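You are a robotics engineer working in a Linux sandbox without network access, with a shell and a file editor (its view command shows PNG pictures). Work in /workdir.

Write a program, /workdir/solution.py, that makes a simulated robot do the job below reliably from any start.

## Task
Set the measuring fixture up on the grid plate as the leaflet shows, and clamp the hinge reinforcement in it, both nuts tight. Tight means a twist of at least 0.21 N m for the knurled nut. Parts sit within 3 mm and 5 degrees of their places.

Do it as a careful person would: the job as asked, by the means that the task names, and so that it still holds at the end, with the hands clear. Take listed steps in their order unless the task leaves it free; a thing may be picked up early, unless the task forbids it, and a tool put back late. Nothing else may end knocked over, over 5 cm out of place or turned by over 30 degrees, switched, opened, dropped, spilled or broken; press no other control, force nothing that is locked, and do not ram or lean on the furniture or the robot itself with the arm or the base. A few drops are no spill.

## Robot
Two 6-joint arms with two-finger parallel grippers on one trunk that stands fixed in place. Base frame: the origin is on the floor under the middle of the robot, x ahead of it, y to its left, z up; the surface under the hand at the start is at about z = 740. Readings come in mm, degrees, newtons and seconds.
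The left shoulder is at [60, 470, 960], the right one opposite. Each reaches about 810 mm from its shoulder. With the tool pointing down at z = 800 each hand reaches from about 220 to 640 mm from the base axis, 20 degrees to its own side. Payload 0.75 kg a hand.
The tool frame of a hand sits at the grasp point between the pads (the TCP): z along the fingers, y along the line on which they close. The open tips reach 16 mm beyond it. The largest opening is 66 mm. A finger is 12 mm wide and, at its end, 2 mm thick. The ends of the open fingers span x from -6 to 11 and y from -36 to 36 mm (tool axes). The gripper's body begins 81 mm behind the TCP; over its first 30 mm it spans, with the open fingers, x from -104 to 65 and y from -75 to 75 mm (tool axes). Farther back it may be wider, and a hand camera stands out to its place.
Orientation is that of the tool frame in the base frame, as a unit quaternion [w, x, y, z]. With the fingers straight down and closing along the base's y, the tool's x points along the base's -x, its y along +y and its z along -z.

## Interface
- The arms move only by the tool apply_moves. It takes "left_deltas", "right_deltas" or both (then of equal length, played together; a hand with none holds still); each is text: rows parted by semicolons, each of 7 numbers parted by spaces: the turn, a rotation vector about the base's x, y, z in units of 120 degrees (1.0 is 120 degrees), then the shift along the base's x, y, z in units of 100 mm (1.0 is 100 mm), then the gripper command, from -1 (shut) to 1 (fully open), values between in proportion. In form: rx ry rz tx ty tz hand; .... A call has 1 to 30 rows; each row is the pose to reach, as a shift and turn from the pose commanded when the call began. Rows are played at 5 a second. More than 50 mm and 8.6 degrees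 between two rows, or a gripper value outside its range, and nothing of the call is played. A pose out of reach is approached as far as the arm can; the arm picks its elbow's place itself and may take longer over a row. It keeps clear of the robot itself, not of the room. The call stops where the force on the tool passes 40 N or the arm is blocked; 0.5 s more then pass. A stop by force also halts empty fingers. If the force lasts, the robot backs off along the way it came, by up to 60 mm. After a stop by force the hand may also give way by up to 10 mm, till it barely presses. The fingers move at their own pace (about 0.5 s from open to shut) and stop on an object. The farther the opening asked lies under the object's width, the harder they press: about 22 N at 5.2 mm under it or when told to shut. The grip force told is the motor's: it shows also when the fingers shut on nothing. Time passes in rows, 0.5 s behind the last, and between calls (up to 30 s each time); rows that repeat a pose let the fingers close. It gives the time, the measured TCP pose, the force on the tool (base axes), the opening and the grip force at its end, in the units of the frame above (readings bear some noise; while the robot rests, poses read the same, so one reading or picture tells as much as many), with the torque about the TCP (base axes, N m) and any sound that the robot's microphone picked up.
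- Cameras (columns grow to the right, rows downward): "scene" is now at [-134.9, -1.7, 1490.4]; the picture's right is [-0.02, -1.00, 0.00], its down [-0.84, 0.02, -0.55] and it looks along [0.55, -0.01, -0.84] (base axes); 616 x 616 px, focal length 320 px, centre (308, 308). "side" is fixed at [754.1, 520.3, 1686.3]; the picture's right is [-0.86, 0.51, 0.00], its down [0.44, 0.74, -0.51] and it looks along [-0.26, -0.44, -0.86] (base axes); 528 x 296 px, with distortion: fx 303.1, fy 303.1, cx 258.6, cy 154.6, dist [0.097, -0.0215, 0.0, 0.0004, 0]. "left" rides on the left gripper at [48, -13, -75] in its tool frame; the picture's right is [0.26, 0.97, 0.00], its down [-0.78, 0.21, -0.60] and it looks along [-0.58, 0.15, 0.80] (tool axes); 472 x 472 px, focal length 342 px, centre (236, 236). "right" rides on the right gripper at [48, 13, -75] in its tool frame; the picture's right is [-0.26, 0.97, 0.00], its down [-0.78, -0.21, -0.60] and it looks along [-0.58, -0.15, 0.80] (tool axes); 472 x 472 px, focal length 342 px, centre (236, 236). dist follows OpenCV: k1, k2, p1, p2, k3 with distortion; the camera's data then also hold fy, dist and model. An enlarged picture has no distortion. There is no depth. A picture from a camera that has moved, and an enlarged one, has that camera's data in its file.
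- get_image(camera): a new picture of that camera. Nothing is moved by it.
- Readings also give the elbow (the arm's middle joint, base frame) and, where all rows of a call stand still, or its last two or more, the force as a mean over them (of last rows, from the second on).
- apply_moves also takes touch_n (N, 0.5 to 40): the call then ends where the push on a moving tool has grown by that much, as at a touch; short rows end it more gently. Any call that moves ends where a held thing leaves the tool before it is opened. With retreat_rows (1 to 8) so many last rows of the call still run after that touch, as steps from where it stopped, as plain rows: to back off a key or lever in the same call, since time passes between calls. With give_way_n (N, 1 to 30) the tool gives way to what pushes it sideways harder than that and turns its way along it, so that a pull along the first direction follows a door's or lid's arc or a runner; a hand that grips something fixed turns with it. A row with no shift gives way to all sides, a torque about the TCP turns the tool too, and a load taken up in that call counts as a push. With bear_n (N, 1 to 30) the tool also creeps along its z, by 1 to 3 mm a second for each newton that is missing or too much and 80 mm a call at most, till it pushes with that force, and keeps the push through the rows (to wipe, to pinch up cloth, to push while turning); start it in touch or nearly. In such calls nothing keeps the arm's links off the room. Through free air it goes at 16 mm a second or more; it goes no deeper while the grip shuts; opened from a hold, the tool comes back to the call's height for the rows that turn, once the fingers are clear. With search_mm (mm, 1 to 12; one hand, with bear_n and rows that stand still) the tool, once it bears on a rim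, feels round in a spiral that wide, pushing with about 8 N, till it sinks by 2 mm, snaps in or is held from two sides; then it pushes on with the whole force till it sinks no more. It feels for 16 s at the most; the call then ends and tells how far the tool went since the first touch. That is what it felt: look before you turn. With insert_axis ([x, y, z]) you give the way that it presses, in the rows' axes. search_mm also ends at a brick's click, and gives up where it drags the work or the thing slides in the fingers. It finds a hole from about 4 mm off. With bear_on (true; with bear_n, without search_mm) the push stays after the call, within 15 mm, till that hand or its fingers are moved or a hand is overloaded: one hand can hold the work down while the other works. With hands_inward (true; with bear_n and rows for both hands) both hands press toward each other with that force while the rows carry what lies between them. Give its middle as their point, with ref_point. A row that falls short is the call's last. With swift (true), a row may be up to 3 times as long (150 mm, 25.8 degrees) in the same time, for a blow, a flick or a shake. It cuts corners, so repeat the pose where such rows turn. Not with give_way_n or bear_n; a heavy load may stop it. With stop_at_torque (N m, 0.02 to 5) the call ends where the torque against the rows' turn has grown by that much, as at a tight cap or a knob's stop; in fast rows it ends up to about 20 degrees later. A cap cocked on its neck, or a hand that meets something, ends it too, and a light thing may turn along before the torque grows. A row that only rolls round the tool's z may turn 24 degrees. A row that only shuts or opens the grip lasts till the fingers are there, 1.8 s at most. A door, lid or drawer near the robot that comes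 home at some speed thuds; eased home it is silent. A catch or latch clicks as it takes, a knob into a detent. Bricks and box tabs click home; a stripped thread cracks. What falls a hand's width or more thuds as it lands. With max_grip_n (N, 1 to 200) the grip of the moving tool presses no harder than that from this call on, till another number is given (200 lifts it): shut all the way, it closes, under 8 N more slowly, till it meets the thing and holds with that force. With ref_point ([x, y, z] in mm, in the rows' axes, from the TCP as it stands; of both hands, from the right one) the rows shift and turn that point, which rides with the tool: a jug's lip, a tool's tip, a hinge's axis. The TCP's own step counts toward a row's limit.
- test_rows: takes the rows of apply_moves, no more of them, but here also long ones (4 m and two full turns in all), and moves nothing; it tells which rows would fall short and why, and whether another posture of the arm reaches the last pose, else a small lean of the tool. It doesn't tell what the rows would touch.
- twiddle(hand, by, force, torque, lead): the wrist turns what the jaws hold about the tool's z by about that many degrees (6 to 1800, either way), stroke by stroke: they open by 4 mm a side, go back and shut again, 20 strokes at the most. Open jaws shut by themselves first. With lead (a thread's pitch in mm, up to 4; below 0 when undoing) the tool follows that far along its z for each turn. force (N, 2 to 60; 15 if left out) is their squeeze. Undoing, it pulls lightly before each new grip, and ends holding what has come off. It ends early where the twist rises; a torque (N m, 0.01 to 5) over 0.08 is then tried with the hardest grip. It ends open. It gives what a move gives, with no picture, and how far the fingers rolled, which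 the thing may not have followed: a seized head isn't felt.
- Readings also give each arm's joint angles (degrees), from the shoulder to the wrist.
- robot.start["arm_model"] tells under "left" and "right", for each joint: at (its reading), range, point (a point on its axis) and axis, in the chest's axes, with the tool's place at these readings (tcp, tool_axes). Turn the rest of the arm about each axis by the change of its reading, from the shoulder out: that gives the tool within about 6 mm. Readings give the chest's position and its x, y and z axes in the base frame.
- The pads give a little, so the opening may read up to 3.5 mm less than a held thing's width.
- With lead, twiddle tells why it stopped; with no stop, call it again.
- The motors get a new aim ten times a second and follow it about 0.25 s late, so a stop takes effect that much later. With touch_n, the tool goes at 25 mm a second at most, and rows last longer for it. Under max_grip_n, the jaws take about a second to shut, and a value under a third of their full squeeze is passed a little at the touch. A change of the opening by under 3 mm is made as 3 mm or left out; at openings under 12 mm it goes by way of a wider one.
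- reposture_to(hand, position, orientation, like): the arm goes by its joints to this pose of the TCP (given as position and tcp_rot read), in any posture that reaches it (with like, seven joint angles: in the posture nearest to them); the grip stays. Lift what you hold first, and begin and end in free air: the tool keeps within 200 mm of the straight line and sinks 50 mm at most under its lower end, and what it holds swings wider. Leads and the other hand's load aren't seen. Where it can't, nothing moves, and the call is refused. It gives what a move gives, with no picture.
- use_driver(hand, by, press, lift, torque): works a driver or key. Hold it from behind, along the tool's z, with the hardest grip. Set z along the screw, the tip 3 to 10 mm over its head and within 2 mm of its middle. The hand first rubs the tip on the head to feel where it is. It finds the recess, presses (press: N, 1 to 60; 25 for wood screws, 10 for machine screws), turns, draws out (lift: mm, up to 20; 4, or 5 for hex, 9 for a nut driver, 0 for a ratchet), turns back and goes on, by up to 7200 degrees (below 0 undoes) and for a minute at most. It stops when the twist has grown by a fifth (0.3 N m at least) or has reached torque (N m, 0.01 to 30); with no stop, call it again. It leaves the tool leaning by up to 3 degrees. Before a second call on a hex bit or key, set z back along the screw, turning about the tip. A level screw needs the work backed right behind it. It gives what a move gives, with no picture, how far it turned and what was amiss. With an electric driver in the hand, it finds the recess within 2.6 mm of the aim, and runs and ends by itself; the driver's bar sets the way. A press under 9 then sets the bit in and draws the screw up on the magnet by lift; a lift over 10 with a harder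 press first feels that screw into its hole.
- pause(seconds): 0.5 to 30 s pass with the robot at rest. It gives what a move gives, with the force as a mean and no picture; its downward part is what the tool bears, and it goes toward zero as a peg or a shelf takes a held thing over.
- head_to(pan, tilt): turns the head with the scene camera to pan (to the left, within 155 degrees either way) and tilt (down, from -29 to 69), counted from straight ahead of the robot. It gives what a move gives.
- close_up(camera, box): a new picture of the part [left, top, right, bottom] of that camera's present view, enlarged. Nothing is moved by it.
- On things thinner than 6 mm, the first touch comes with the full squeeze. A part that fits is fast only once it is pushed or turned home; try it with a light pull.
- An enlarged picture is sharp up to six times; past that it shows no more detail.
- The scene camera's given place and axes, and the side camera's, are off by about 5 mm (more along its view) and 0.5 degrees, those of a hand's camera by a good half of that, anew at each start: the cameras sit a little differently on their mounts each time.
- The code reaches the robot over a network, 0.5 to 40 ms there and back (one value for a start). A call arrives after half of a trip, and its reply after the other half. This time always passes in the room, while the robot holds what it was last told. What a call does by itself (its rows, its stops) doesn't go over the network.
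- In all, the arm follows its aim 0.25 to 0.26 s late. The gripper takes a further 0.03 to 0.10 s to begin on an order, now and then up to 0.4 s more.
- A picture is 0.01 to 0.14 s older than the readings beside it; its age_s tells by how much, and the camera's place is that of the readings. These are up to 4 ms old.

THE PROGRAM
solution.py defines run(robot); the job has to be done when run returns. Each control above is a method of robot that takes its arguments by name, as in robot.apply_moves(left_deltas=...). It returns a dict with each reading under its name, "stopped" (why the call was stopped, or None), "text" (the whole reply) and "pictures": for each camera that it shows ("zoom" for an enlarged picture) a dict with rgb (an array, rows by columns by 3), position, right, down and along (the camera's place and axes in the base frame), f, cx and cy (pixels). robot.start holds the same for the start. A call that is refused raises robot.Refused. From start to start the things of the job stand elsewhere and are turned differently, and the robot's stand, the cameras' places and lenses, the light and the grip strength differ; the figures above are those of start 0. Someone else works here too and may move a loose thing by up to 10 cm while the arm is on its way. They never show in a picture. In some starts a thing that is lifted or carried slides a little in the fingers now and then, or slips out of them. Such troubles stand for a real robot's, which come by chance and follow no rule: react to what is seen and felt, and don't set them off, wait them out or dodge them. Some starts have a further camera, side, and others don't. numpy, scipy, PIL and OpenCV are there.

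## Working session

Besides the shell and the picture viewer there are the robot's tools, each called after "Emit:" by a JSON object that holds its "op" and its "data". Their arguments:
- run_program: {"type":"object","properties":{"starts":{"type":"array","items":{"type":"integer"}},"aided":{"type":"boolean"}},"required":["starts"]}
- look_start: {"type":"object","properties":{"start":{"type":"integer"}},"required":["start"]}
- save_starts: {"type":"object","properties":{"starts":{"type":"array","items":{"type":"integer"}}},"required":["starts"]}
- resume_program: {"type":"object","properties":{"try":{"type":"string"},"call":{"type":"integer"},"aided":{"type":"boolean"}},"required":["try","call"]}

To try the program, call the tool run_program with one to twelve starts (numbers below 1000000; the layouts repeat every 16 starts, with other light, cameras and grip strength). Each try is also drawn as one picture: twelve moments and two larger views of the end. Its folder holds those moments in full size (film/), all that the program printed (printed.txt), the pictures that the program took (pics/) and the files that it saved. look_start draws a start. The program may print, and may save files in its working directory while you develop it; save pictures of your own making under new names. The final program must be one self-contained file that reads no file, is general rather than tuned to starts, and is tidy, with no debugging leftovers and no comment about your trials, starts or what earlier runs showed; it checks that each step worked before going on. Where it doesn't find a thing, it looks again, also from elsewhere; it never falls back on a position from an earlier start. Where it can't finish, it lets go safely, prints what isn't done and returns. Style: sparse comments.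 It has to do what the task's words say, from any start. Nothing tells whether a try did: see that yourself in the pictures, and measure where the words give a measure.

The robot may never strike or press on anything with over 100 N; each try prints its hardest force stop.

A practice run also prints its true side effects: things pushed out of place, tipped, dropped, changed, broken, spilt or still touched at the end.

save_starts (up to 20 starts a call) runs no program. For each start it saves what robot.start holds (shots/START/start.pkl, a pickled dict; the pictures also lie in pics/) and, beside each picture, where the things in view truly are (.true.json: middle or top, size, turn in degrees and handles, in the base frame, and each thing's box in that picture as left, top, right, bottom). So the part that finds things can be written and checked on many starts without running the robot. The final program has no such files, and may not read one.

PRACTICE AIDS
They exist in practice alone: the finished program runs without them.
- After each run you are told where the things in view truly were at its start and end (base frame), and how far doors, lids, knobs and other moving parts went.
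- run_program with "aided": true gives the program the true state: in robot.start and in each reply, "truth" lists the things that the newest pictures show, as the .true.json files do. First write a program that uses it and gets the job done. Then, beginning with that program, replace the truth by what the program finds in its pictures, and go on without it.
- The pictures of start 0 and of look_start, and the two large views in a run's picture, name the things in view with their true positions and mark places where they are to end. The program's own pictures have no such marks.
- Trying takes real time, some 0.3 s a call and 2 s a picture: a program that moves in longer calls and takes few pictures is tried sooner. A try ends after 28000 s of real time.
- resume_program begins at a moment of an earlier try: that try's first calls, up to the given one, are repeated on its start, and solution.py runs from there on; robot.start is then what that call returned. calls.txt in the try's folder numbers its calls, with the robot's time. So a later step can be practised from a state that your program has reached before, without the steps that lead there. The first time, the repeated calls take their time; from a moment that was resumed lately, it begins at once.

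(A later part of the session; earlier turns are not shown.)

```bash
cd /workdir && cat src/g_plan.py src/h_cell.py src/i_work.py
```

```text
# ---------------------------------------------------------------- keeping clear

HOVER = 60.0
JAW_PLAY = 12.0
SWEEP = {hand: Shape("sweep", [Solid(np.vstack([solid.corners, solid.corners - UP * HOVER])) for solid in palm.solids[:4]],
                     step=4.0) for hand, palm in PALM.items()}


def hand_bodies(hand, tool, gap, palms=PALM):
    return jaws(tool, gap) + [Thing(palms[hand], tool)]


class Obstacles:
    def __init__(self, things):
        self.bulky = [thing for thing in things if thing.shape.step >= 3]
        self.points = np.vstack([thing.pose(thing.shape.skin) for thing in things if thing.shape.step < 3] + [UP])

    def clearance(self, bodies, least=25.0, table=True):
        """The least gap between the bodies and these things, if it is under least."""
        for body in bodies:
            skin = body.pose(body.shape.skin)
            low, high = skin.min(0) - least, skin.max(0) + least
            near = self.points[((self.points > low) & (self.points < high)).all(1)]
            gaps = [body.distance(near).min()] if len(near) else []
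            gaps += [thing.distance(skin).min() for thing in self.bulky
                     if thing.distance(body.middle) < body.shape.size + least]
            least = min([least] + gaps + [skin[:, 2].min() - TABLE] * table)
            if least < 0:
                break
        return least


def route(arm, goal, things, load=None):
    """Joint angles that take the hand, and what it holds, clear of the things to the goal."""
    hand, calibration, obstacles = arm.hand, arm.rig.calibration, Obstacles(things)

    def room(q):
        tool = calibration.tool(hand, q)
        bodies = hand_bodies(hand, tool, arm.gap) + ([Thing(load.shape, tool * load.pose)] if load else [])
        return tool.p, obstacles.clearance(bodies)

    ends, checked = [room(arm.q), room(goal)], {}

    def clear(a, b):
        key = (a.tobytes(), b.tobytes())
        if key not in checked:
            checked[key] = all(gap >= min(20, *(own - 1.5 + 0.15 * norm(at - end) for end, own in ends))
                               for at, gap in map(room, joint_line(hand, a, b, 14)))
        return checked[key]

    def detours(q):
        tool = calibration.tool(hand, q)
        back = unit((SHOULDER[hand] - tool.p) * [1, 1, 0])
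        vias = [(rise + pull, arm.joints(tool.shifted(UP * rise + back * pull)))
                for rise, pull in ((30, 4), (60, 10), (100, 20), (60, 60), (150, 40), (110, 130), (220, 100), (170, 220))]
        return [(0, q)] + [via for via in vias if via[1] is not None]

    for (_, first), (_, second) in sorted(itertools.product(detours(arm.q), detours(goal)), key=lambda p: p[0][0] + p[1][0]):
        legs = [(a, b) for a, b in ((arm.q, first), (second, goal), (first, second)) if a is not b]
        if all(clear(*leg) for leg in legs):
            stops = [arm.q, first, second, goal]
            return [q for a, b in zip(stops, stops[1:]) if a is not b for q in joint_line(hand, a, b) + [b]]
    raise Trouble("no clear way for the %s hand" % hand)


# ---------------------------------------------------------------- ways to hold a part

PAD_FACE = Solid(np.vstack([box((-2, 7), (-1, 1), (15,)), box((-9, 13), (-1, 1), (-12,))]))
EXTREMES = np.vstack([box((-2, 7), (-13, 13), (16,)), box((-112,), (-24, 24), (-92,)), box((-23, 23), (-75, 75), (-72,)),
                      box((56,), (-12, 12), (-69,)), box((65,), (-12, 12), (-82,))])


@dataclass(eq=False)
class Hold:
    tool: Pose
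    width: float
    cost: float


def handles(shape):
    """Where the jaws can close: their turn about z, the width, the middle plane's touching points, anchors, cost."""
    def barrel(width, low, high, cost=0.0):
        anchors = [high - 2, high - 5] if high - low < 12 else [high - 5, high - 13, (low + high) / 2 - 3]
        return 0, width, box((0,), (0,), np.arange(low + 0.5, high)), box((0,), (0,), anchors), cost

    if shape is FINGER:
        return [(0, 22, box(np.arange(-45.5, 0), (0,), np.arange(0.5, 10)), box((-38, -24, -10), (0,), (6.5, 9)), 0)]
    if shape is HINGE:
        return [(90, 24, box((0,), np.arange(-12.5, 25), np.arange(2.5, 17)), box((0,), (-5, 4, 15), (10, 14)), 0),
                (0, 44, box(np.arange(-8.5, 9), (6,), np.arange(2.5, 17)), box((0,), (6,), (10, 14)), 0.3)]
    if shape is SPHERE:
        return [barrel(18, 14, 31), (0, 25, box((-3, 3), (0,), (56, 62)), box((0,), (0,), (59,)), 0.3)]
    return [barrel(*{GOLD: (22, 14, 43), BLUE: (22, 14, 63), PAD: (18, 10, 19.5), PIN: (18, 10, 20), NUT: (28, 4, 15.5),
                     BLACK_SPACER: (20, 1, 41), WHITE_SPACER: (20, 1, 61)}[shape])]


@functools.cache
def holds_of(shape):
    """Holds in the part's frame, each to be tried at the spins about its z that go with the shape."""
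    holds, tilts = [], range(-180, 180, 5) if shape is not HINGE else range(-60, 61, 5)
    for yaw, width, face, anchors, cost in handles(shape):
        for tilt, anchor, depth in itertools.product(tilts, anchors, (3, 9, 13)):
            R = tool_axes(yaw, tilt)
            tool = Pose(anchor - R @ [2.5, 0, depth], R)
            if abs(tilt) <= 60 and anchor[2] == anchors[:, 2].max() and np.ptp(face[:, 2]) > 7:
                tool = tool.raised(max(0, face[:, 2].min() + 2 - tool(EXTREMES[:4])[:, 2].min()))
            touching = face[PAD_FACE.distance(tool.local(face)) < 0]
            span = 3.5 * norm(touching.std(0)) if len(touching) > 2 else 0
            skin = shape.skin[abs(tool.local(shape.skin)[:, 1]) > width / 2 + 0.3]
            bodies = [(jaw, skin) for jaw in jaws(tool, width) + jaws(tool, width + JAW_PLAY) if len(skin)]
            bodies += [(Thing(palm, tool), shape.skin) for palm in PALM.values()]
            if span >= 5 and all(body.distance(points).min() > 1.5 for body, points in bodies):
                lever = norm(np.cross(anchor - shape.middle, UP)) / 30
                holds.append(Hold(tool, width, cost + (6 / span) ** 2 + (depth / 25) ** 2 + lever ** 2))
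    return holds


def spins_of(shape):
    return np.array([rz(spin) for spin in (range(0, 360, 10) if isinstance(shape, Turned) else (0, 180))])


# ---------------------------------------------------------------- planning a part's way


@dataclass(eq=False)
class Stop:
    """A place where a part can rest; it comes free of it when raised by depth."""
    pose: Pose
    depth: float = 0.0
    toll: float = 0.0
    seats: tuple = ()


@dataclass(eq=False)
class Leg:
    hand: str
    hold: Hold
    pick: Pose
    place: Pose
    start: Stop
    stop: Stop


class Planner:
    """Finds the cheapest chain of picks and placings, checking clearances only where they matter."""

    def __init__(self, rig, part, things, holds=None):
        self.rig, self.shape = rig, part.shape
        self.things = [thing for thing in things if thing is not part]
        self.holds, self.spins = holds or holds_of(part.shape), spins_of(part.shape)
        self.R = self.spins @ np.array([hold.tool.R for hold in self.holds])[:, None]
        self.p = np.einsum("sij,hj->hsi", self.spins, [hold.tool.p for hold in self.holds])
        self.hold_costs = np.array([hold.cost for hold in self.holds])
        self.costs, self.least, self.confirmed, self.surroundings = {}, {}, set(), {}

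    def rate(self, stop):
        """Lower bounds on the cost of each hand, hold and spin at a stop."""
        if stop not in self.costs:
            down = -self.R[..., 2] @ stop.pose.R[2]
            sideways = abs(self.R[..., 1] @ stop.pose.R[2])
            able = (down > 0.45) & (sideways < 0.45)
            R, p = stop.pose.R @ self.R[able], stop.pose(self.p[able])
            floor = stop.pose(self.shape.corners)[:, 2].min() + (stop.depth if self.shape in PEGS else 0)
            height = (R[:, 2] @ EXTREMES.T)[:, :4].min(1) + p[:, 2] - floor
            fixed = 2.2 * (1 - down[able]) + 8 * sideways[able] ** 2 + (np.maximum(3.5 - height, 0) / 2.5) ** 2
            fixed[(height < 1.3) | ((R[:, 2] @ EXTREMES.T).min(1) + p[:, 2] < TABLE + 1.3)] = np.inf
            self.costs[stop] = np.full((2, *able.shape), np.inf, np.float32)
            for k, hand in enumerate(SIDE):
                self.costs[stop][k][able] = fixed + strain(ik(hand, p, R))
            self.least[stop] = self.costs[stop].min(2)
        return self.least[stop]

    def approach(self, stop, hand, tool, width):
        """The cost of the tight spots at this pose, and the pose from which the open hand best comes in."""
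        arm = self.rig.arms[hand]
        if arm.joints(tool) is None or arm.joints(tool.raised(stop.depth + 10)) is None:
            return np.inf, None
        if stop not in self.surroundings:
            near = [thing for thing in self.things if thing.distance(stop.pose.p) < 330]
            seats = [thing for thing in near if thing in stop.seats or thing.shape is PLATE]
            self.surroundings[stop] = Obstacles(seats), Obstacles([thing for thing in near if thing not in seats])
        seats, others = self.surroundings[stop]
        best = np.inf, None
        for cost, palms, hover in ((0.7, PALM, tool.raised(0.8 * HOVER)), (0, SWEEP, tool * Pose(-UP * HOVER))):
            bodies = hand_bodies(hand, tool, width + JAW_PLAY, palms)
            gap = others.clearance(bodies, 8, table=False)
            if gap < 2 or seats.clearance(bodies[:2], 2) < 1 or seats.clearance(bodies[2:], 4) < 3:
                break
            if cost + (8 - gap) ** 2 / 12 < best[0] and arm.joints(hover) is not None:
                best = cost + (8 - gap) ** 2 / 12, hover
        return best

    def tool(self, stop, k, h):
        spin = self.costs[stop][k, h].argmin()
        return stop.pose * Pose(self.p[h, spin], self.R[h, spin]), spin

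    def confirm(self, stop, k, h):
        """Checks the best spin of a hold; True if that was done before."""
        tool, spin = self.tool(stop, k, h)
        if (stop, k, h, spin) in self.confirmed:
            return True
        self.confirmed.add((stop, k, h, spin))
        self.costs[stop][k, h, spin] += self.approach(stop, list(SIDE)[k], tool, self.holds[h].width)[0]
        self.least[stop][k, h] = self.costs[stop][k, h].min()
        return False

    def cheapest(self, start, stations, goals, most):
        """The best chain by the bounds as they stand: its cost and its (from, hand, hold, to)."""
        stops = stations + goals
        table, tolls = np.array([self.rate(stop).ravel() for stop in stops]), np.array([stop.toll for stop in stops])
        own, best, steps = np.tile(self.hold_costs, 2), (np.inf, None), []
        holding, sources = self.rate(start).ravel() + own, None
        for _ in range(most):
            totals = table + holding
            chosen, arrive = totals.argmin(1), totals.min(1) + tolls
            steps.append((chosen, sources))
            goal = len(stations) + arrive[len(stations):].argmin()
            if arrive[goal] < best[0]:
                best = arrive[goal], (len(steps), goal)
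            if not stations:
                break
            leaving = table[:len(stations)] + arrive[:len(stations), None]
            holding, sources = leaving.min(0) + own, leaving.argmin(0)
        chain, (count, at) = [], best[1] or (0, 0)
        for chosen, sources in steps[:count][::-1]:
            source = None if sources is None else sources[chosen[at]]
            chain.insert(0, (start if source is None else stops[source], *divmod(chosen[at], len(self.holds)), stops[at]))
            at = source
        return best[0], chain

    def search(self, start, stations, goals, limit=np.inf, patience=5000):
        """The cost and the legs of the best way that costs less than the limit."""
        for _ in range(patience // 10):
            cost, chain = self.cheapest(start, stations, goals, 4)
            if not cost < limit:
                break
            if all([self.confirm(stop, k, h) for a, k, h, b in chain for stop in (a, b)]):
                return cost, [Leg(list(SIDE)[k], self.holds[h], self.tool(a, k, h)[0], self.tool(b, k, h)[0], a, b)
                              for a, k, h, b in chain]
            for a, k, h, b in chain:
                for stop in (a, b):
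                    for _ in range(10):
                        if not np.isfinite(self.least[stop][k, h]) or self.confirm(stop, k, h):
                            break
        return np.inf, None


def free_spots(shape, things, count):
    """Well spread places on the table with room for a part and a hand around it."""
    spots = box(np.arange(280, 700, 25), np.arange(-500, 501, 25), (TABLE + 10,))
    room = np.min([thing.distance(spots) for thing in things], axis=0) - shape.size
    room = np.minimum(room, spots[:, 0] - 235 - shape.size)
    reach = np.array([norm(spots[:, :2] - shoulder[:2]) for shoulder in SHOULDER.values()])
    merit = np.minimum(room, 55) - 0.3 * np.maximum(reach.max(0) - 560, 0).clip(0, 100) - 0.3 * abs(reach.min(0) - 480)
    chosen = []
    for k in np.argsort(-merit):
        if room[k] > (12 if shape is not HINGE else -35) and all(norm(spots[k] - spot) > 70 for spot in chosen):
            chosen.append(spots[k])
    return chosen[:count]


def stations_for(part, things, plate):
    """Places where a part may be put down to be taken anew."""
    shape, others = part.shape, [thing for thing in things if thing is not part]
    stops, kept = [], np.vstack([*RINGS.values(), GRID[3, [1, 4]]])
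    for hole in HOLES if shape in PEGS else ():
        if norm(kept - hole).min() > 1:
            stops.append(Stop(plate * Pose(hole - UP * PEGS[shape]), PEGS[shape], 4.0))
    if isinstance(shape, Turned):
        ways = [(np.eye(3), 4.0)] * (shape not in PEGS) + [(rz(yaw) @ lying(shape), 6.0) for yaw in range(0, 360, 30)]
    else:
        ways = [(rz(yaw), 4.0) for yaw in range(0, 360, 15)]
    for spot in free_spots(shape, others, 3 if isinstance(shape, Turned) else 5):
        stops += [Stop(resting(shape, R, spot, TABLE), 0, toll) for R, toll in ways]
    obstacles = Obstacles([thing for thing in others if thing.shape is not PLATE or shape not in PEGS])
    return [stop for stop in stops if all(
        obstacles.clearance([Thing(shape, stop.pose.raised(rise))], 9, table=False) > 8 for rise in (0, 30))]


def plan(rig, part, things, start, goals):
    """The cost and the legs that take a part from its stop to one of the goals."""
    planner = Planner(rig, part, things)
    direct = planner.search(start, [], goals)
    if direct[0] < 7.5:
        return direct
    stations = stations_for(part, things, rig.calibration.plate)
    return min(direct, planner.search(start, stations, goals, direct[0]), key=lambda way: way[0])


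# ---------------------------------------------------------------- what stands where

PARK = {hand: ik(hand, np.array([250, 520 * side, 1020]), tool_axes(15 * side, 0)) for hand, side in SIDE.items()}


def looking(hand, target, distance, azimuth, elevation, roll=0):
    """The tool's pose at which the hand's camera looks at a target."""
    axes = rz(azimuth) @ ry(elevation) @ np.array([[0.0, 0, 1], [1, 0, 0], [0, 1, 0]]) @ rz(roll)
    return Pose(target - distance * axes[:, 2], axes) * CAMERA[hand].inv()


def calibration_postures(hand, plate, count=9):
    """Postures as unlike as can be, all with a good view of the plate; the safest comes first."""
    options = []
    for distance, swing, elevation, roll in itertools.product((200, 260, 330), (-45, 0, 45), (35, 55, 75), (-70, 0, 70)):
        pose = looking(hand, plate([-15, 30 * SIDE[hand], 0]), distance, azimuth_from(hand, plate.p) + swing, elevation, roll)
        q = ik(hand, pose.p, pose.R)
        if within_limits(q) and q[2] > 50 and q[4] > 18 and pose(EXTREMES)[:, 2].min() > 875 and pose.p[0] < plate.p[0] + 60:
            options.append((elevation - 0.2 * (abs(roll) + abs(swing)) + 0.01 * distance, q))
    Q = np.array([q for _, q in sorted(options, key=lambda option: -option[0])])
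    chosen = [0]
    while len(chosen) < min(count, len(Q)):
        chosen.append(int(np.argmax(norm((Q[:, None] - Q[chosen]) * [3, 2, 2, 1, 1.5, 1]).min(1))))
    order = [chosen.pop(0)]
    while chosen:
        order.append(chosen.pop(int(np.argmin(norm(Q[chosen] - Q[order[-1]])))))
    return Q[order]


def best_view(views, point):
    return max(views, key=lambda view: min(*view.project(point), *(view.size - view.project(point))) / view.f)


class Cell:
    """The things on the table, kept up to date by looking."""

    def __init__(self, robot):
        self.rig, self.things, self.colours = Rig(robot), [], {}
        self.arms = self.rig.arms

    @property
    def plate(self):
        return self.rig.calibration.plate

    def others(self, *left_out):
        return [thing for thing in self.things if thing not in left_out]

    def go(self, arm, q, load=None, without=()):
        if arm.follow(route(arm, q, self.others(*without), load)):
            raise Trouble("the %s arm was stopped on its way" % arm.hand)

    def park(self):
        for hand, arm in self.arms.items():
            if abs(arm.q - PARK[hand]).max() > 4:
                self.go(arm, PARK[hand])

    def close_up(self, camera, points, margin):
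        view = self.rig.close_up(camera, points, margin)
        view.grey, view.table = self.colours[camera]
        return view

    def find_plate(self):
        for pan, tilt in ((0, 50), (0, 44), (12, 50), (-12, 50)):
            self.rig.call("head_to", pan=pan, tilt=tilt)
            self.rig.lenses["scene"] = self.rig.picture("scene")
            view = self.rig.close_up("scene", box((390, 670), (-330, 330), (PLATE_TOP,)), 0)
            plate = match_grid(view, np.array([530, 0, PLATE_TOP]), np.arange(-10, 11, 2), 220, 21)[0]
            if plate is not None and self.aim_scene(plate):
                return plate
        raise Trouble("the plate was not found")

    def aim_scene(self, plate):
        """Takes the scene camera's true place and colours from the plate."""
        view = self.rig.close_up("scene", plate(HOLES), 40)
        if sight_plate(view, plate, 40) is None:
            return False
        self.rig.lenses["scene"].pose = view.pose
        self.colours["scene"] = plate_tone(view, plate), table_tone(view, plate)
        return True

    def set_fixtures(self):
        plate = self.plate
        view = self.close_up("scene", plate(box((100, 480), (-330, 330), (-20, 200))), 0)
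        self.things = [Thing(PLATE, plate, placed=True), *(Thing(STUD, plate * Pose(top), placed=True) for top in STUDS.values()),
                       locate(LEAFLET, plate * Pose([200, 0, -20]), view, 160, np.arange(-14, 15))]

    def calibrate(self, arm):
        calibration, colours = self.rig.calibration, []
        for q in calibration_postures(arm.hand, self.plate):
            self.go(arm, q)
            view = self.rig.picture(arm.hand)
            holes = sight_plate(view, self.plate, 70 if len(colours) < 3 else 15)
            if holes is not None and holes.sum() >= 8:
                calibration.add(arm.hand, arm.q, view, holes)
                calibration.solve()
                colours.append((plate_tone(view, self.plate), table_tone(view, self.plate)))
        if len(colours) < 4:
            raise Trouble("the %s camera does not see the plate" % arm.hand)
        self.colours[arm.hand] = np.median(colours, axis=0)
        self.park()

    def prepare(self):
        for hand, arm in self.arms.items():
            arm.anchor(PARK[hand])
        self.rig.calibration.plate = self.find_plate()
        self.set_fixtures()
        for arm in self.arms.values():
            self.calibrate(arm)
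        self.aim_scene(self.plate)
        self.set_fixtures()
        view = self.close_up("scene", self.plate(box((-220, 250), (150, 520), (0,))), 0)
        for shape, xy in RACKS.items():
            rough = locate(shape, self.plate * Pose([*xy, -20]), view, 120, np.arange(-30, 31, 3))
            self.things.append(locate(shape, rough.pose, view, 6, np.arange(-3, 4)))
        self.survey()

    def missing(self):
        return [shape for shape, count in PARTS.items() for _ in range(count - sum(t.shape is shape for t in self.things))]

    def tiles(self):
        return [self.close_up("scene", box((x - 155, x + 155), (y - 160, y + 160), (750,)), 25)
                for x in (330, 640) for y in (-480, -160, 160, 480)]

    def gone(self, thing, view, hiding=()):
        """Whether the view shows that a thing is no longer in its place."""
        known = self.others(thing) + list(hiding)
        if share_shown(thing, view, [other for other in known if other.distance(thing.middle) < 400]) < 0.5:
            return False
        seen = judge(thing.shape, thing.pose, view, known)
        return seen.score < 0.22 or norm(seen.middle - thing.middle) > 9

    def survey(self):
        """Looks over the whole table from the head, and finds what is missing or has moved."""
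        views = self.tiles()
        for thing in list(self.things):
            view = best_view(views, thing.middle)
            if thing.shape in PARTS and self.gone(thing, view):
                trace("gone", thing.shape.name, thing.middle)  # dev
                self.things.remove(thing)
        found = discover(views, self.missing(), self.things)
        trace("found", len(found), [(t.shape.name, t.middle, round(t.pose.lean)) for t in found if len(found) < 5])  # dev
        self.things += found

    def refresh(self):
        """Parks the arms and makes sure that all is where it is believed to be."""
        self.park()
        views = [self.close_up("scene", box((260, 800), (y - 230, y + 230), (750,)), 0) for y in (-400, 0, 400)]
        if self.missing() or any(self.gone(thing, best_view(views, thing.middle))
                                 for thing in self.things if thing.shape in PARTS):
            self.survey()


# ---------------------------------------------------------------- taking and placing

def upright_like(pose, shape, like):
    """The same pose of a turned part, spun about its own axis to be nearest to another."""
    if not isinstance(shape, Turned):
        return pose
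    return Pose(pose.p, between(like.R[:, 2], pose.R[:, 2]) @ like.R)


class Worker:
    """One hand's work with one part."""

    def __init__(self, cell, hand, part):
        self.cell, self.rig, self.arm, self.hand = cell, cell.rig, cell.arms[hand], hand
        self.part, self.shape, self.load = part, part.shape, None

    def move(self, pose, step=12.0, **options):
        path = self.arm.line(pose, step)
        if path is None:
            raise Trouble("the %s hand cannot reach" % self.hand)
        return self.arm.follow(path + path[-1:], **options)

    def glide(self, pose, step=12.0):
        if self.move(pose, step):
            raise Trouble("the %s hand was stopped" % self.hand)

    def own_jaws(self):
        return jaws(self.arm.tool, self.arm.gap)

    def look_at_part(self):
        """Finds the part from close by; False if it is not as it was thought to be."""
        part, shape = self.part, self.shape
        view = self.cell.close_up(self.hand, part.pose(shape.corners), 22)
        known = [thing for thing in self.cell.others(part) if thing.distance(part.middle) < 150] + self.own_jaws()
        pose = slide(shape, part.pose, chip(view, part.middle, shape.size + 20, 1.6), 20, known)[1]
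        seen = judge(shape, pose, view, known, (5, 5, 1, 0.5, 0.5, 5))
        trace("hover", shape.name, seen.middle - part.middle, seen.score, view=view, things=[seen])  # dev
        if seen.score < 0.4:
            return False
        part.pose = upright_like(seen.pose, shape, part.pose)
        return True

    def pick(self, leg):
        arm, part = self.arm, self.part
        planner = Planner(self.rig, part, self.cell.things, [leg.hold])
        hover = planner.approach(leg.start, self.hand, leg.pick, leg.hold.width)[1]
        relative, lead_in = part.pose.inv() * leg.pick, hover.p - leg.pick.p
        self.cell.go(arm, arm.joints(hover))
        if not self.look_at_part():
            raise Trouble("the %s is not where it was" % self.shape.name)
        grasp = part.pose * relative
        arm.opening = min(OPEN, leg.hold.width + JAW_PLAY)
        self.glide(grasp.shifted(0.6 * lead_in))
        self.glide(grasp.shifted(0.1 * lead_in + UP), 8)
        miss = arm.settle(grasp, 0.8, 3, (2.5, 0, 8), 1.0, 0.8)
        before = arm.tool
        arm.grip(0)
        trace("grasp", miss, grasp.local(before.p), arm.gap, arm.squeeze, before.local(arm.tool.p))  # dev
        if abs(arm.gap + 1.2 - leg.hold.width) > 3.5:
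            raise Trouble("the %s was missed" % self.shape.name)
        held = before.inv() * part.pose
        self.load = Thing(self.shape, held.shifted([0, -held(self.shape.middle * (self.shape is not HINGE))[1] * 0, 0]))
        self.glide(arm.tool.raised(leg.start.depth + 8), 4)
        self.glide(arm.tool.raised(22))
        self.look_in_hand()

    def look_in_hand(self):
        tool, shape = self.arm.tool, self.shape
        pose = tool * self.load.pose
        view = self.cell.close_up(self.hand, pose(shape.corners), 8)
        hiding, pivot = self.own_jaws(), pose.local(tool([2.5, 0, 8]))
        pose = slide(shape, pose, chip(view, pose(shape.middle), shape.size + 8, 3), 4, hiding, level=False)[1]
        pose, score, doubt = refine(shape, pose, [chip(view, pose(shape.middle), shape.size + 4, 9)], (1.5, 1, 1.5, 1, 5, 1),
                                    hiding, tool * self.load.pose, tool.R, pivot)
        held = upright_like(tool.inv() * pose, shape, self.load.pose)
        trace("in hand", score, held(pivot) - self.load.pose(pivot), turn_of(held.R @ self.load.pose.R.T),  # dev
              "y", held([0, 0, pivot[2]])[1], np.sqrt(doubt.diagonal()), view=view, things=[Thing(shape, pose)])  # dev
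        if score < 0.3:
            raise Trouble("the %s is not in the hand" % shape.name)
        self.load.pose = held
        return view

    def holding_at(self, pose):
        """The tool's pose that brings the load to a pose."""
        return pose * self.load.pose.inv()

    def place(self, leg):
        arm, stop, shape = self.arm, leg.stop, self.shape
        goal = leg.place * leg.hold.tool.inv()
        goal = upright_like(stop.pose, shape, leg.place * self.load.pose) if isinstance(shape, Turned) else stop.pose
        self.cell.go(arm, arm.joints(self.holding_at(goal.raised(stop.depth + 14))), self.load, [self.part])
        self.look_in_hand()
        view = self.rig.picture(self.hand)  # dev
        believed = view.pose  # dev
        holes = sight_plate(view, self.cell.plate)  # dev
        trace("sight", None if holes is None else (holes.sum(), (view.pose * believed.inv())(goal.p) - goal.p))  # dev
        if holes is not None:  # dev
            goal = believed * view.pose.inv() * goal  # dev
        tip = self.load.pose.p
        self.glide(self.holding_at(goal.raised(stop.depth + 2.5)), 6)
        for attempt in range(6):
            miss = arm.settle(self.holding_at(goal.raised(stop.depth + 2)), 0.5, 5, tip, 0.5, 1.0)
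            stopped = self.move(self.holding_at(goal.raised(max(stop.depth - 6, -1.5))), 3)
            at = goal.inv() * arm.tool * self.load.pose
            trace("enter", miss, at.p, at.lean, stopped)  # dev
            if at.p[2] < max(stop.depth - 2.5, 1):
                break
            self.glide(arm.tool.raised(3))
        self.move(self.holding_at(goal.raised(-2)), 4)
        at = goal.inv() * arm.tool * self.load.pose
        trace("home", at.p, at.lean)  # dev
        self.look_in_hand()
        at = goal.inv() * arm.tool * self.load.pose
        trace("home", at.p, at.lean)  # dev
        self.part.pose, self.load = stop.pose, None
        hover = Planner(self.rig, self.part, self.cell.things, [leg.hold]).approach(stop, self.hand, leg.place, leg.hold.width)[1]
        arm.grip(min(OPEN, leg.hold.width + JAW_PLAY))
        self.glide(arm.tool.shifted(hover.p - leg.place.p), 10)
        self.look_at_part()
        self.part.pose = stop.pose
```

```bash
cd /workdir && cat src/b_plate.py dev/lib.py dev/rec.py dev/x8.py dev/build.py dev/p1.py dev/why.py
```

```text
# ---------------------------------------------------------------- the plate as a calibration target

PLATE_TOP = 760.0
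# In the plate's frame x points away from the robot; GRID[row, column], from the near left hole.
GRID = np.array([[[50.0 * i - 75, 125 - 50.0 * j, 0] for j in range(6)] for i in range(4)])
HOLES = GRID.reshape(-1, 3)
RINGS = {"gold": GRID[1:3, 1], "blue": GRID[1:3, 4], "white": GRID[0, [0, 5]]}


def dark_spots(view, largest):
    grey = cv2.GaussianBlur(view.rgb.max(2).astype(np.float32), (0, 0), 0.7)
    ground = cv2.morphologyEx(grey, cv2.MORPH_CLOSE, np.ones((largest, largest), np.uint8))
    _, _, stats, centres = cv2.connectedComponentsWithStats((grey < 0.7 * ground).astype(np.uint8))
    w, h, area = stats[:, 2], stats[:, 3], stats[:, 4]
    keep = (area > 6) & (area > 0.55 * w * h) & (np.maximum(w, h) <= largest)
    return centres[keep]


def measure_holes(view, holes):
    """Centres of the round dark holes that show near these places: (which, pixels)."""
    grey = view.rgb.astype(np.float32).mean(2)
    angles, radii = np.arange(24) * np.pi / 12, np.arange(2.5, 7.6, 0.125)
    spokes = np.column_stack([np.cos(angles), np.sin(angles), 0 * angles])
    basis = spokes + UP
    centres = np.array(holes, float)
    for _ in range(3):
        uv = view.project(centres[:, None, None] + spokes[:, None] * radii[:, None])
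        values = sample(grey, uv)
        rise = cv2.GaussianBlur(np.diff(values).reshape(-1, len(radii) - 1), (13, 1), 2)
        rise = np.maximum(rise, 0).reshape(len(centres), len(angles), -1) ** 3 + 1e-9
        rims = rise @ (radii[1:] - 0.0625) / rise.sum(2)
        fit = rims @ np.linalg.pinv(basis).T
        centres[:, :2] += fit[:, :2]
    good = (view.inside(uv).all((1, 2)) & ((rims - fit @ basis.T).std(1) < 0.25)
            & (abs(fit[:, 2] - 5.1) < 0.7)
            & (values[..., :8].mean((1, 2)) < 0.8 * values[..., -6:].mean((1, 2))))
    return good, view.project(centres)


def resect(view, points, uv, spread=(30, 10)):
    """Sets the view's pose from known points; returns their misses in pixels."""
    start, prior = view.pose, np.repeat(spread, 3)

    def misses(v):
        return np.r_[(view.project(points, start.nudged(v)) - uv).ravel(), 0.1 * v / prior]

    fit = least_squares(misses, np.zeros(6), loss="soft_l1", f_scale=0.3, x_scale=prior, max_nfev=40)
    view.pose = start.nudged(fit.x)
    return norm(fit.fun[:-6].reshape(-1, 2))


def ring_marks(view, plate):
    """How well the printed gold and blue rings show where this plate pose puts them."""
    angles = np.arange(12) * np.pi / 6
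    circle = np.column_stack([np.cos(angles), np.sin(angles), 0 * angles])
    image = np.log(view.rgb.astype(np.float32) + 8)
    warmth, total = image[..., 0] - image[..., 2], 0.0
    for name, sign in (("gold", 1), ("blue", -1)):
        on, off = (view.project(plate(RINGS[name][:, None] + r * circle)) for r in (13.8, 19))
        step = sign * (sample(warmth, on) - sample(warmth, off)) * view.inside(off)
        total += np.clip(np.median(step, axis=1) / 0.3, -1, 1).sum()
    return total


def match_grid(view, near, yaws, reach, largest):
    """The plate pose, within reach of near, that best explains the dark spots of a view."""
    spots = view.on_level(dark_spots(view, largest), PLATE_TOP)
    spots = spots[norm(spots - near) < reach + 160]
    if len(spots) < 6:
        return None, 0
    found = []
    for yaw in yaws:
        grid = HOLES @ rz(yaw).T
        votes = (spots[:, None] - grid).reshape(-1, 3)[:, :2]
        votes = votes[norm(votes - near[:2]) < reach]
        if len(votes):
            support = np.exp(-((votes[:, None] - votes) ** 2).sum(2) / 49).sum(1)
            found += [(support[k], yaw, votes[k]) for k in np.argsort(-support)[:40]]
    best, best_score, tried = None, 0, []
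    for support, yaw, xy in sorted(found, key=lambda item: -item[0]):
        if support > best_score - 8 and all(norm(xy - other) > 20 for other in tried):
            tried.append(xy)
            plate = Pose([*xy, PLATE_TOP], rz(yaw))
            score = support + 2 * ring_marks(view, plate)
            if score > best_score:
                best, best_score = plate, score
    return best, best_score


def sight_plate(view, plate, off=4.0):
    """Corrects the view's pose, which may be off by so many mm, by the plate's holes.

    Returns the holes used, or None."""
    before, holes = view.pose, plate(HOLES)
    largest = int(np.clip(16 * view.f / norm(holes - view.pose.p).min(), 15, 71)) | 1
    spots = dark_spots(view, largest)
    if len(spots) < 6:
        return None

    def gaps(places):
        return norm(places[:, None] - view.on_level(spots, PLATE_TOP))

    if off > 20:
        seen = match_grid(view, plate.p, plate.yaw + np.arange(-10, 11, 2), off, largest)[0]
        view.pose = plate * (seen or plate).inv() * view.pose
    for gate in (20, 12, 7, 3) if off > 4 else (4,):
        near = gaps(holes).min(1) < gate
        if near.sum() >= 5:
            resect(view, holes[near], spots[gaps(holes).argmin(1)[near]], (10, 3))
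    if off > 20:
        slips = [plate * Pose([x, y, 0]) for x in (0, -50, 50) for y in (0, -50, 50)]
        seen = max(slips, key=lambda slip: (gaps(slip(HOLES)).min(1) < 3).sum() + 2 * ring_marks(view, slip))
        view.pose = plate * seen.inv() * view.pose
    good, uv = measure_holes(view, holes)
    if good.sum() >= 6:
        good[good] = resect(view, holes[good], uv[good]) < 0.5
    if good.sum() >= 6 and np.linalg.svd(holes[good] - holes[good].mean(0))[1][1] > 35:
        resect(view, holes[good], uv[good])
        return good
    view.pose = before
    return None


def pose_information(view, points):
    """Square root of the information that these points give on a nudge of the view's pose."""
    at = view.project(points)
    J = np.array([(view.project(points, view.pose.nudged(0.01 * e)) - at).ravel() for e in np.eye(6)]).T / 0.01
    covariance = np.linalg.inv(J.T @ J / 0.06 ** 2) + np.diag([0.15] * 3 + [0.03] * 3) ** 2
    return np.linalg.cholesky(np.linalg.inv(covariance)).T


class Calibration:
    """Where the arms and their cameras truly are, fitted together with the plate's place.

    For each arm: 6 joint zeros, 4 flexes, the camera's mount (6) and the arm's foot (5)."""

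    PRIOR = np.r_[0.8, 0.4, 0.4, 2.5, 1.5, 2.0, 0.03, 0.08, 0.25, 0.25,
                  [1.7] * 3, [0.3] * 3, [2.0] * 3, 0.25, 0.25]

    def __init__(self, plate):
        self.plate = plate
        self.values = {h: np.zeros(21) for h in SIDE}
        self.sightings = []

    def errors(self, hand, q):
        v = self.values[hand]
        return v[:6] + np.r_[0, v[6:10], 0] * gravity_torques(hand, q)

    def foot(self, hand):
        v = self.values[hand]
        return Pose(v[16:19]).turned(turn([*v[19:], 0]), SHOULDER[hand])

    def mount(self, hand):
        return CAMERA[hand].nudged(self.values[hand][10:16])

    def tool(self, hand, q):
        return self.foot(hand) * fk(hand, q + self.errors(hand, q))

    def joints(self, hand, pose):
        """The readings at which the tool truly stands at this pose."""
        pose = self.foot(hand).inv() * pose
        q = ik(hand, pose.p, pose.R)
        return q - self.errors(hand, q - self.values[hand][:6])

    def add(self, hand, q, view, holes):
        self.sightings.append((hand, q, self.plate.inv() * view.pose,
                               pose_information(view, self.plate(HOLES[holes]))))

    def linearised(self, hand, q, seen, weight):
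        """A sighting's miss, and how the arm's values and the plate's place change it."""
        seen, camera = self.plate * seen, self.tool(hand, q) * self.mount(hand)
        _, points, axes = chain(hand, q + self.errors(hand, q))

        def shifts(directions):
            return np.hstack([directions @ seen.R, 0 * directions])

        def turns(directions, about):
            return np.hstack([np.radians(np.cross(directions, camera.p - about)) @ seen.R, directions @ seen.R])

        eye, joints, miss = np.eye(3), turns(axes, points), seen.inv() * camera
        J = np.vstack([joints, (joints * gravity_torques(hand, q)[:, None])[1:5], shifts(camera.R.T),
                       turns(camera.R.T, camera.p), shifts(eye), turns(eye[:2], SHOULDER[hand]),
                       -shifts(eye[:2]), -turns(eye[2:], self.plate.p)])
        return weight @ np.r_[miss.p, turn_of(miss.R)], weight @ J.T

    def solve(self, plate_free=True):
        """Gauss-Newton with soft rejection of odd sightings; returns each sighting's miss."""
        prior = np.r_[self.PRIOR, self.PRIOR, np.array([30, 30, 3]) if plate_free else np.full(3, 1e-5)]
        for _ in range(5):
            x = np.r_[self.values["left"], self.values["right"], 0, 0, 0]
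            H, g, sizes = np.diag(prior ** -2), x / prior ** 2, []
            for sighting in self.sightings:
                own = np.r_[np.arange(21) + (0 if sighting[0] == "left" else 21), 42, 43, 44]
                miss, J = self.linearised(*sighting)
                sizes.append(norm(miss))
                trust = min(1.0, 4 / max(sizes[-1], 1e-6))
                H[np.ix_(own, own)] += trust * J.T @ J
                g[own] += trust * J.T @ miss
            step = np.linalg.solve(H, g)
            x -= step
            self.values = {"left": x[:21], "right": x[21:42]}
            self.plate = Pose(self.plate.p + [x[42], x[43], 0], rz(x[44]) @ self.plate.R)
            if abs(step / prior).max() < 0.02:
                break
        return np.array(sizes)
import glob,os,pickle,sys
_here=os.path.dirname(os.path.abspath(__file__))
exec(compile(''.join(open(f).read() for f in sorted(glob.glob(_here+'/../src/*.py'))),'all_src','exec'))
np.set_printoptions(precision=2, suppress=True, linewidth=200)
def save(name,rgb): cv2.imwrite('/workdir/tmp/'+name,np.ascontiguousarray(rgb[...,::-1]))
def grid(ims,cols):
    h=max(i.shape[0] for i in ims);w=max(i.shape[1] for i in ims)
    M=np.zeros((((len(ims)+cols-1)//cols)*h,cols*w,3),np.uint8)
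    for k,i in enumerate(ims): M[k//cols*h:k//cols*h+i.shape[0],k%cols*w:k%cols*w+i.shape[1]]=i
    return M
def load(d):
    f=open(('/workdir/runs/' if '/' not in d else '')+d+'/log.pkl','rb'); L=[]
    while True:
        try: L.append(_Un(f).load())
        except (EOFError,pickle.UnpicklingError): return L
def mkview(d):
    v=View.__new__(View); v.__dict__.update(d); return v
class _Un(pickle.Unpickler):
    def persistent_load(s,i): return Pose(i[1],np.array(i[2]))
def rect(v,o,ex,ey,w,h,s=8,step=5,gam=.7):
    xs=np.arange(w[0]*s,w[1]*s)/s; ys=np.arange(h[1]*s,h[0]*s,-1)/s
    P=o+xs[None,:,None]*ex+ys[:,None,None]*ey
    im=sample(v.rgb,v.project(P)); im=(255*(im/255.)**gam).astype(np.uint8).copy()
    for x in range(int(np.ceil(w[0]/step))*step,int(w[1]),step):
        c=int((x-w[0])*s); im[::4,c]=(255,255,0); cv2.putText(im,str(x),(c+1,im.shape[0]-3),0,.33,(255,0,0),1)
    for y in range(int(np.ceil(h[0]/step))*step,int(h[1]),step):
        r=min(int((h[1]-y)*s),im.shape[0]-1); im[r,::4]=(255,255,0); cv2.putText(im,str(y),(0,r-2),0,.33,(255,0,0),1)
    return im
def side(v,X,w,h,s=8,step=5):
    d=np.r_[X[:2]-v.pose.p[:2],0]; d/=norm(d); return rect(v,np.r_[X[:2],0],np.cross(d,UP),UP,w,h,s,step)
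def top(v,X,zz,w,h,s=8,yaw=0,step=5): return rect(v,np.r_[X[:2],zz],rz(yaw)@[0,-1,0],rz(yaw)@[1,0,0],w,h,s,step)
def survey_data(d):
    """calibration, scene views by name, hand views of parts, truth"""
    d=glob.glob('/workdir/runs/00[67]_start%s'%d)[0]
    vals,pp,pR,sp,sR=pickle.load(open('/workdir/tmp/cal9.pkl','rb'))[d]
    cal=Calibration(Pose(pp,pR)); cal.values=vals; S={}; H=[]; T=None
    for l in load(d):
        if l[0]!='view': continue
        v=mkview(l[2])
        if isinstance(l[1],str):
            v.pose=Pose(sp,sR); S.setdefault(l[1],[]).append(v); T=T or l[3]
        else:
            v.pose=cal.tool(l[1][1],l[1][2])*cal.mount(l[1][1]); v.info=l[1]; v.tool=cal.tool(l[1][1],l[1][2]); H.append(v)
    return cal,S,H,T
LAY=[0,1,2,4,7,9,10,11,12,13,14,15]
KIND={'gold':GOLD,'blue':BLUE,'pad':PAD,'pin':PIN,'sphere':SPHERE,'black':BLACK_SPACER,'white':WHITE_SPACER,'nut':NUT,'finger':FINGER,'hinge':HINGE}
def kind(name): return [v for k,v in KIND.items() if k in name][0]
def overlay(v,things,size=400,hiding=(),flip=True,gam=.75):
    k=size/max(v.size); im=cv2.resize((255*(np.clip(v.rgb,0,255)/255.)**gam).astype(np.uint8),None,fx=k,fy=k,interpolation=cv2.INTER_CUBIC)
    for t in things:
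        for u in outline(t.shape,t.pose,v,hiding)[1]: cv2.circle(im,tuple(int(x) for x in np.round(((u+.5)*k-.5)*8)),5,(255,0,255),-1,cv2.LINE_AA,3)
    return np.ascontiguousarray(im[::-1,::-1] if flip else im)
def label(im,s): cv2.putText(im,s,(3,14),0,.45,(0,0,0),3); cv2.putText(im,s,(3,14),0,.45,(255,255,0),1); return im
SH={s.name:s for s in [*PARTS,*RACKS,PLATE,STUD,LEAFLET]}
class FakeArm(Arm):
    def __init__(s,rig,hand): s.rig,s.hand=rig,hand; p=Pose([250,520*SIDE[hand],1020],tool_axes(15*SIDE[hand],0)); s.q=ik(hand,p.p,p.R); s.gap=66
class FakeRig:
    def __init__(s,plate): s.calibration=Calibration(plate); s.arms={h:FakeArm(s,h) for h in SIDE}
def layout(L):
    things=[Thing(SH[n],Pose(p,R),placed=pl) for n,p,R,pl in pickle.load(open('/workdir/tmp/layouts.pkl','rb'))[L]]
    return FakeRig(things[0].pose),things
def tilt_of(p): return round(float(np.degrees(np.arccos(-p.R[2,2]))*np.sign(-p.R[2,0])))
def scatter(xs,ys,cols,xr,yr,size=260,title=''):
    im=np.full((size,size,3),255,np.uint8); f=lambda x,y:(int((x-xr[0])/(xr[1]-xr[0])*size),int((yr[1]-y)/(yr[1]-yr[0])*size))
    cv2.line(im,f(xr[0],0),f(xr[1],0),(150,)*3); cv2.line(im,f(0,yr[0]),f(0,yr[1]),(150,)*3); cv2.line(im,f(0,0),f(xr[1],xr[1]),(200,)*3); cv2.rectangle(im,(0,0),(size-1,size-1),(0,0,0))
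    for x,y,c in zip(xs,ys,cols): cv2.circle(im,f(x,y),2,c,-1)
    return label(im,title)
import pickle as _pk, time as _tm, traceback as _tb
np.set_printoptions(precision=2, suppress=True, linewidth=200)
_REC=[]
class _Pk(_pk.Pickler):
    def persistent_id(s,o):
        if isinstance(o,Pose): return ('Pose',o.p.tolist(),o.R.tolist())
def _fmt(x):
    if isinstance(x,(float,np.floating)): return '%.2f'%x
    if isinstance(x,np.ndarray): return '['+' '.join(('%.1f' if abs(v)>=.095 and abs(v)<100 else '%.0f' if abs(v)>=100 else '%.2f')%v for v in x.ravel())+']'
    if isinstance(x,(list,tuple)): return '('+' '.join(_fmt(v) for v in x)+')'
    return str(x)
def trace(*items,view=None,things=()):
    r=_REC[0]; line='%d %.0fs '%(r.n,r.t)+' '.join(_fmt(i) for i in items)
    r.txt.write(line+'\n'); r.txt.flush()
    if view is not None:
        d={k:v for k,v in view.__dict__.items() if k!='rgb'}; d['jpg']=cv2.imencode('.jpg',np.ascontiguousarray(view.rgb),[1,95])[1]
        r.note('view',line,d,[(t.shape.name,t.pose) for t in things])
class Recorder:
    def __init__(s, robot):
        s._r=robot; s.start=robot.start; s.Refused=robot.Refused; s.f=open('log.pkl','wb'); s.txt=open('trace.txt','w'); s.n=0; s.t=0; s.last=robot.start; s.real=0
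        _REC[:]=[s]
    def note(s,*item):
        _Pk(s.f).dump(item); s.f.flush()
    def __getattr__(s,name):
        f=getattr(s._r,name)
        def g(**kw):
            t=_tm.time(); r=f(**kw); s.real+=_tm.time()-t; s.n+=1; s.t=r.get('t',s.t)
            if 'left_position' in r: s.last=r
            s.reply=r
            s.note(name,kw,{k:v for k,v in r.items() if k!='pictures'},s.n)
            if r.get('stopped'): trace('STOP',r['stopped'])
            txt=r.get('text','')
            for ln in txt.splitlines():
                if 'sound' in ln.lower() or 'heard' in ln.lower(): trace('SOUND',ln[:150])
            return r
        return g
_G=[(GOLD,(25,75,-14),14),(GOLD,(-25,75,-14),14),(BLUE,(25,-75,-14),14),(BLUE,(-25,-75,-14),14),(PAD,(25,75,20),10),(PAD,(25,-75,40),10),(PIN,(-25,75,20),10),(PIN,(-25,-75,40),10),
(BLACK_SPACER,(75,75,0),62),(WHITE_SPACER,(75,-75,0),82),(HINGE,(0,0,40),14),(FINGER,(75,75,42),20),(FINGER,(75,-75,62),20),(SPHERE,(-75,125,-14),14),(SPHERE,(-75,-125,-14),14)]
def run(robot):
    robot=Recorder(robot); cell=Cell(robot); t0=_tm.time()
    try:
        cell.prepare(); trace('missing',[s.name for s in cell.missing()])
        for sh,at,depth in _G:
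            goal=Stop(cell.plate*Pose(at),depth)
            for attempt in range(4):
                cell.refresh(); things=cell.things
                goal.seats=tuple(t for t in things if t.placed and (t.distance(goal.pose.p)<3 or (sh in(FINGER,NUT) and t.shape in (HINGE,FINGER))))
                legs=None
                for part in sorted([t for t in things if t.shape is sh and not t.placed],key=lambda t:-t.pose.p[1]*np.sign(at[1])):
                    cost,legs=plan(cell.rig,part,things,Stop(part.pose,PEGS[sh] if in_hole(sh,part.pose) else 0),[goal])
                    if legs: break
                if not legs: raise Trouble('no plan for '+sh.name)
                leg=legs[0]; w=Worker(cell,leg.hand,part)
                trace('=====',sh.name,cost,[(l.hand,round(float(np.degrees(np.arccos(-l.place.R[2,2]))*np.sign(-l.place.R[2,0])))) for l in legs],leg.hold.tool.p,leg.hold.width)
                w.pick(leg); w.place(leg)
                if leg.stop is goal: part.placed=True; break
    except Exception as e:
        trace(_tb.format_exc()[-600:]); print(repr(e))
    print(robot.t,robot.n,robot.real,_tm.time()-t0)
"""build.py [exp files...]: concatenates src (+ dev extras) into solution.py"""
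import sys,glob
s=''.join(open(f).read() for f in sorted(glob.glob('/workdir/src/*.py')))
for f in sys.argv[1:]: s+='\n\n'+open('/workdir/dev/'+f).read()
open('/workdir/solution.py','w').write(s); compile(s,'solution.py','exec'); print(len(s.splitlines()),'lines')
from lib import *
import time
exec(open('why.py').read())
t=time.time(); print({s.name[:8]:len(holds_of(s)) for s in PARTS},time.time()-t)
G=[(GOLD,(25,75,-14),14),(GOLD,(-25,75,-14),14),(BLUE,(25,-75,-14),14),(BLUE,(-25,-75,-14),14),(PAD,(25,75,20),10),(PAD,(25,-75,40),10),(PIN,(-25,75,20),10),(PIN,(-25,-75,40),10),
(BLACK_SPACER,(75,75,0),62),(WHITE_SPACER,(75,-75,0),82),(HINGE,(0,0,40),14),(FINGER,(75,75,42),20),(FINGER,(75,-75,62),20),(NUT,(75,75,52),10),(NUT,(75,-75,72),10),(SPHERE,(-75,125,-14),14),(SPHERE,(-75,-125,-14),14)]
for L in (map(int,sys.argv[1:]) if sys.argv[1:] else LAY):
    rig,things=layout(L); plate=rig.calibration.plate; t0=time.time(); out=[]
    if L==14: [t for t in things if t.shape is PAD and t.pose.p[1]<0][0].pose=Pose([393,-169,760],rx(180)); [t for t in things if t.shape is PIN and t.pose.p[2]>745][0].pose.p[1]-=50
    for sh,at,depth in G:
        goal=Stop(plate*Pose(at),depth); goal.seats=tuple(t for t in things if t.placed and t.distance(goal.pose.p)<3 or (sh in(FINGER,NUT) and t.shape in (HINGE,FINGER) and t.placed))
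        c=sorted([t for t in things if t.shape is sh and not t.placed],key=lambda t:-t.pose.p[1]*np.sign(at[1]))
        for part in c:
            t1=time.time(); cost,legs=plan(rig,part,things,Stop(part.pose,PEGS[sh] if in_hole(sh,part.pose) else 0),[goal])
            if legs: break
        if not legs and sys.argv[1:]: why(rig,part,things,Stop(part.pose)); why(rig,part,things,goal)
        out.append('%s:%s%s'%(sh.name.split()[-1 if sh in(PAD,PIN,NUT,SPHERE,FINGER) else 0][:4],'%.0f'%cost+''.join('%s%d'%(l.hand[0].upper(),tilt_of(l.place)) for l in legs) if legs else 'FAIL','(%.0fs)'%(time.time()-t1) if time.time()-t1>3 else ''))
        part.pose=goal.pose; part.placed=True
    print(L,'y%d %.0fs'%(plate.p[1],time.time()-t0),*out)
def why(rig,part,things,stop,n=400):
    import collections
    P=Planner(rig,part,things); P.rate(stop); c=P.costs[stop]+P.hold_costs[None,:,None]; idx=np.argsort(c,axis=None); idx=idx[np.isfinite(c.ravel()[idx])]; R=collections.Counter(); ok=[]
    for i in idx[::max(1,len(idx)//n)]:
        k,h,s=np.unravel_index(i,c.shape); tool=stop.pose*Pose(P.p[h,s],P.R[h,s]); hand=list(SIDE)[k]; pen=P.approach(stop,hand,tool,P.holds[h].width)[0]
        if np.isfinite(pen): R['ok']+=1; ok.append((hand[0],tilt_of(tool))); continue
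        if any(rig.arms[hand].joints(p) is None for p in (tool, tool.raised(stop.depth + 10), tool * Pose(-UP * HOVER))): R['ik']+=1; continue
        b=hand_bodies(hand,tool,P.holds[h].width+JAW_PLAY,PALM)
        g=min((Obstacles([t]).clearance([x],table=False)-(1 if t in stop.seats or t.shape is PLATE else 2),t.shape.name,x.shape.name) for t in P.things if t.distance(stop.pose.p)<200 for x in b); R[g[1:]]+=1
    print('   why',part.shape.name,stop.pose.p,round(stop.pose.yaw),len(idx),dict(R),len(set(ok)))
```

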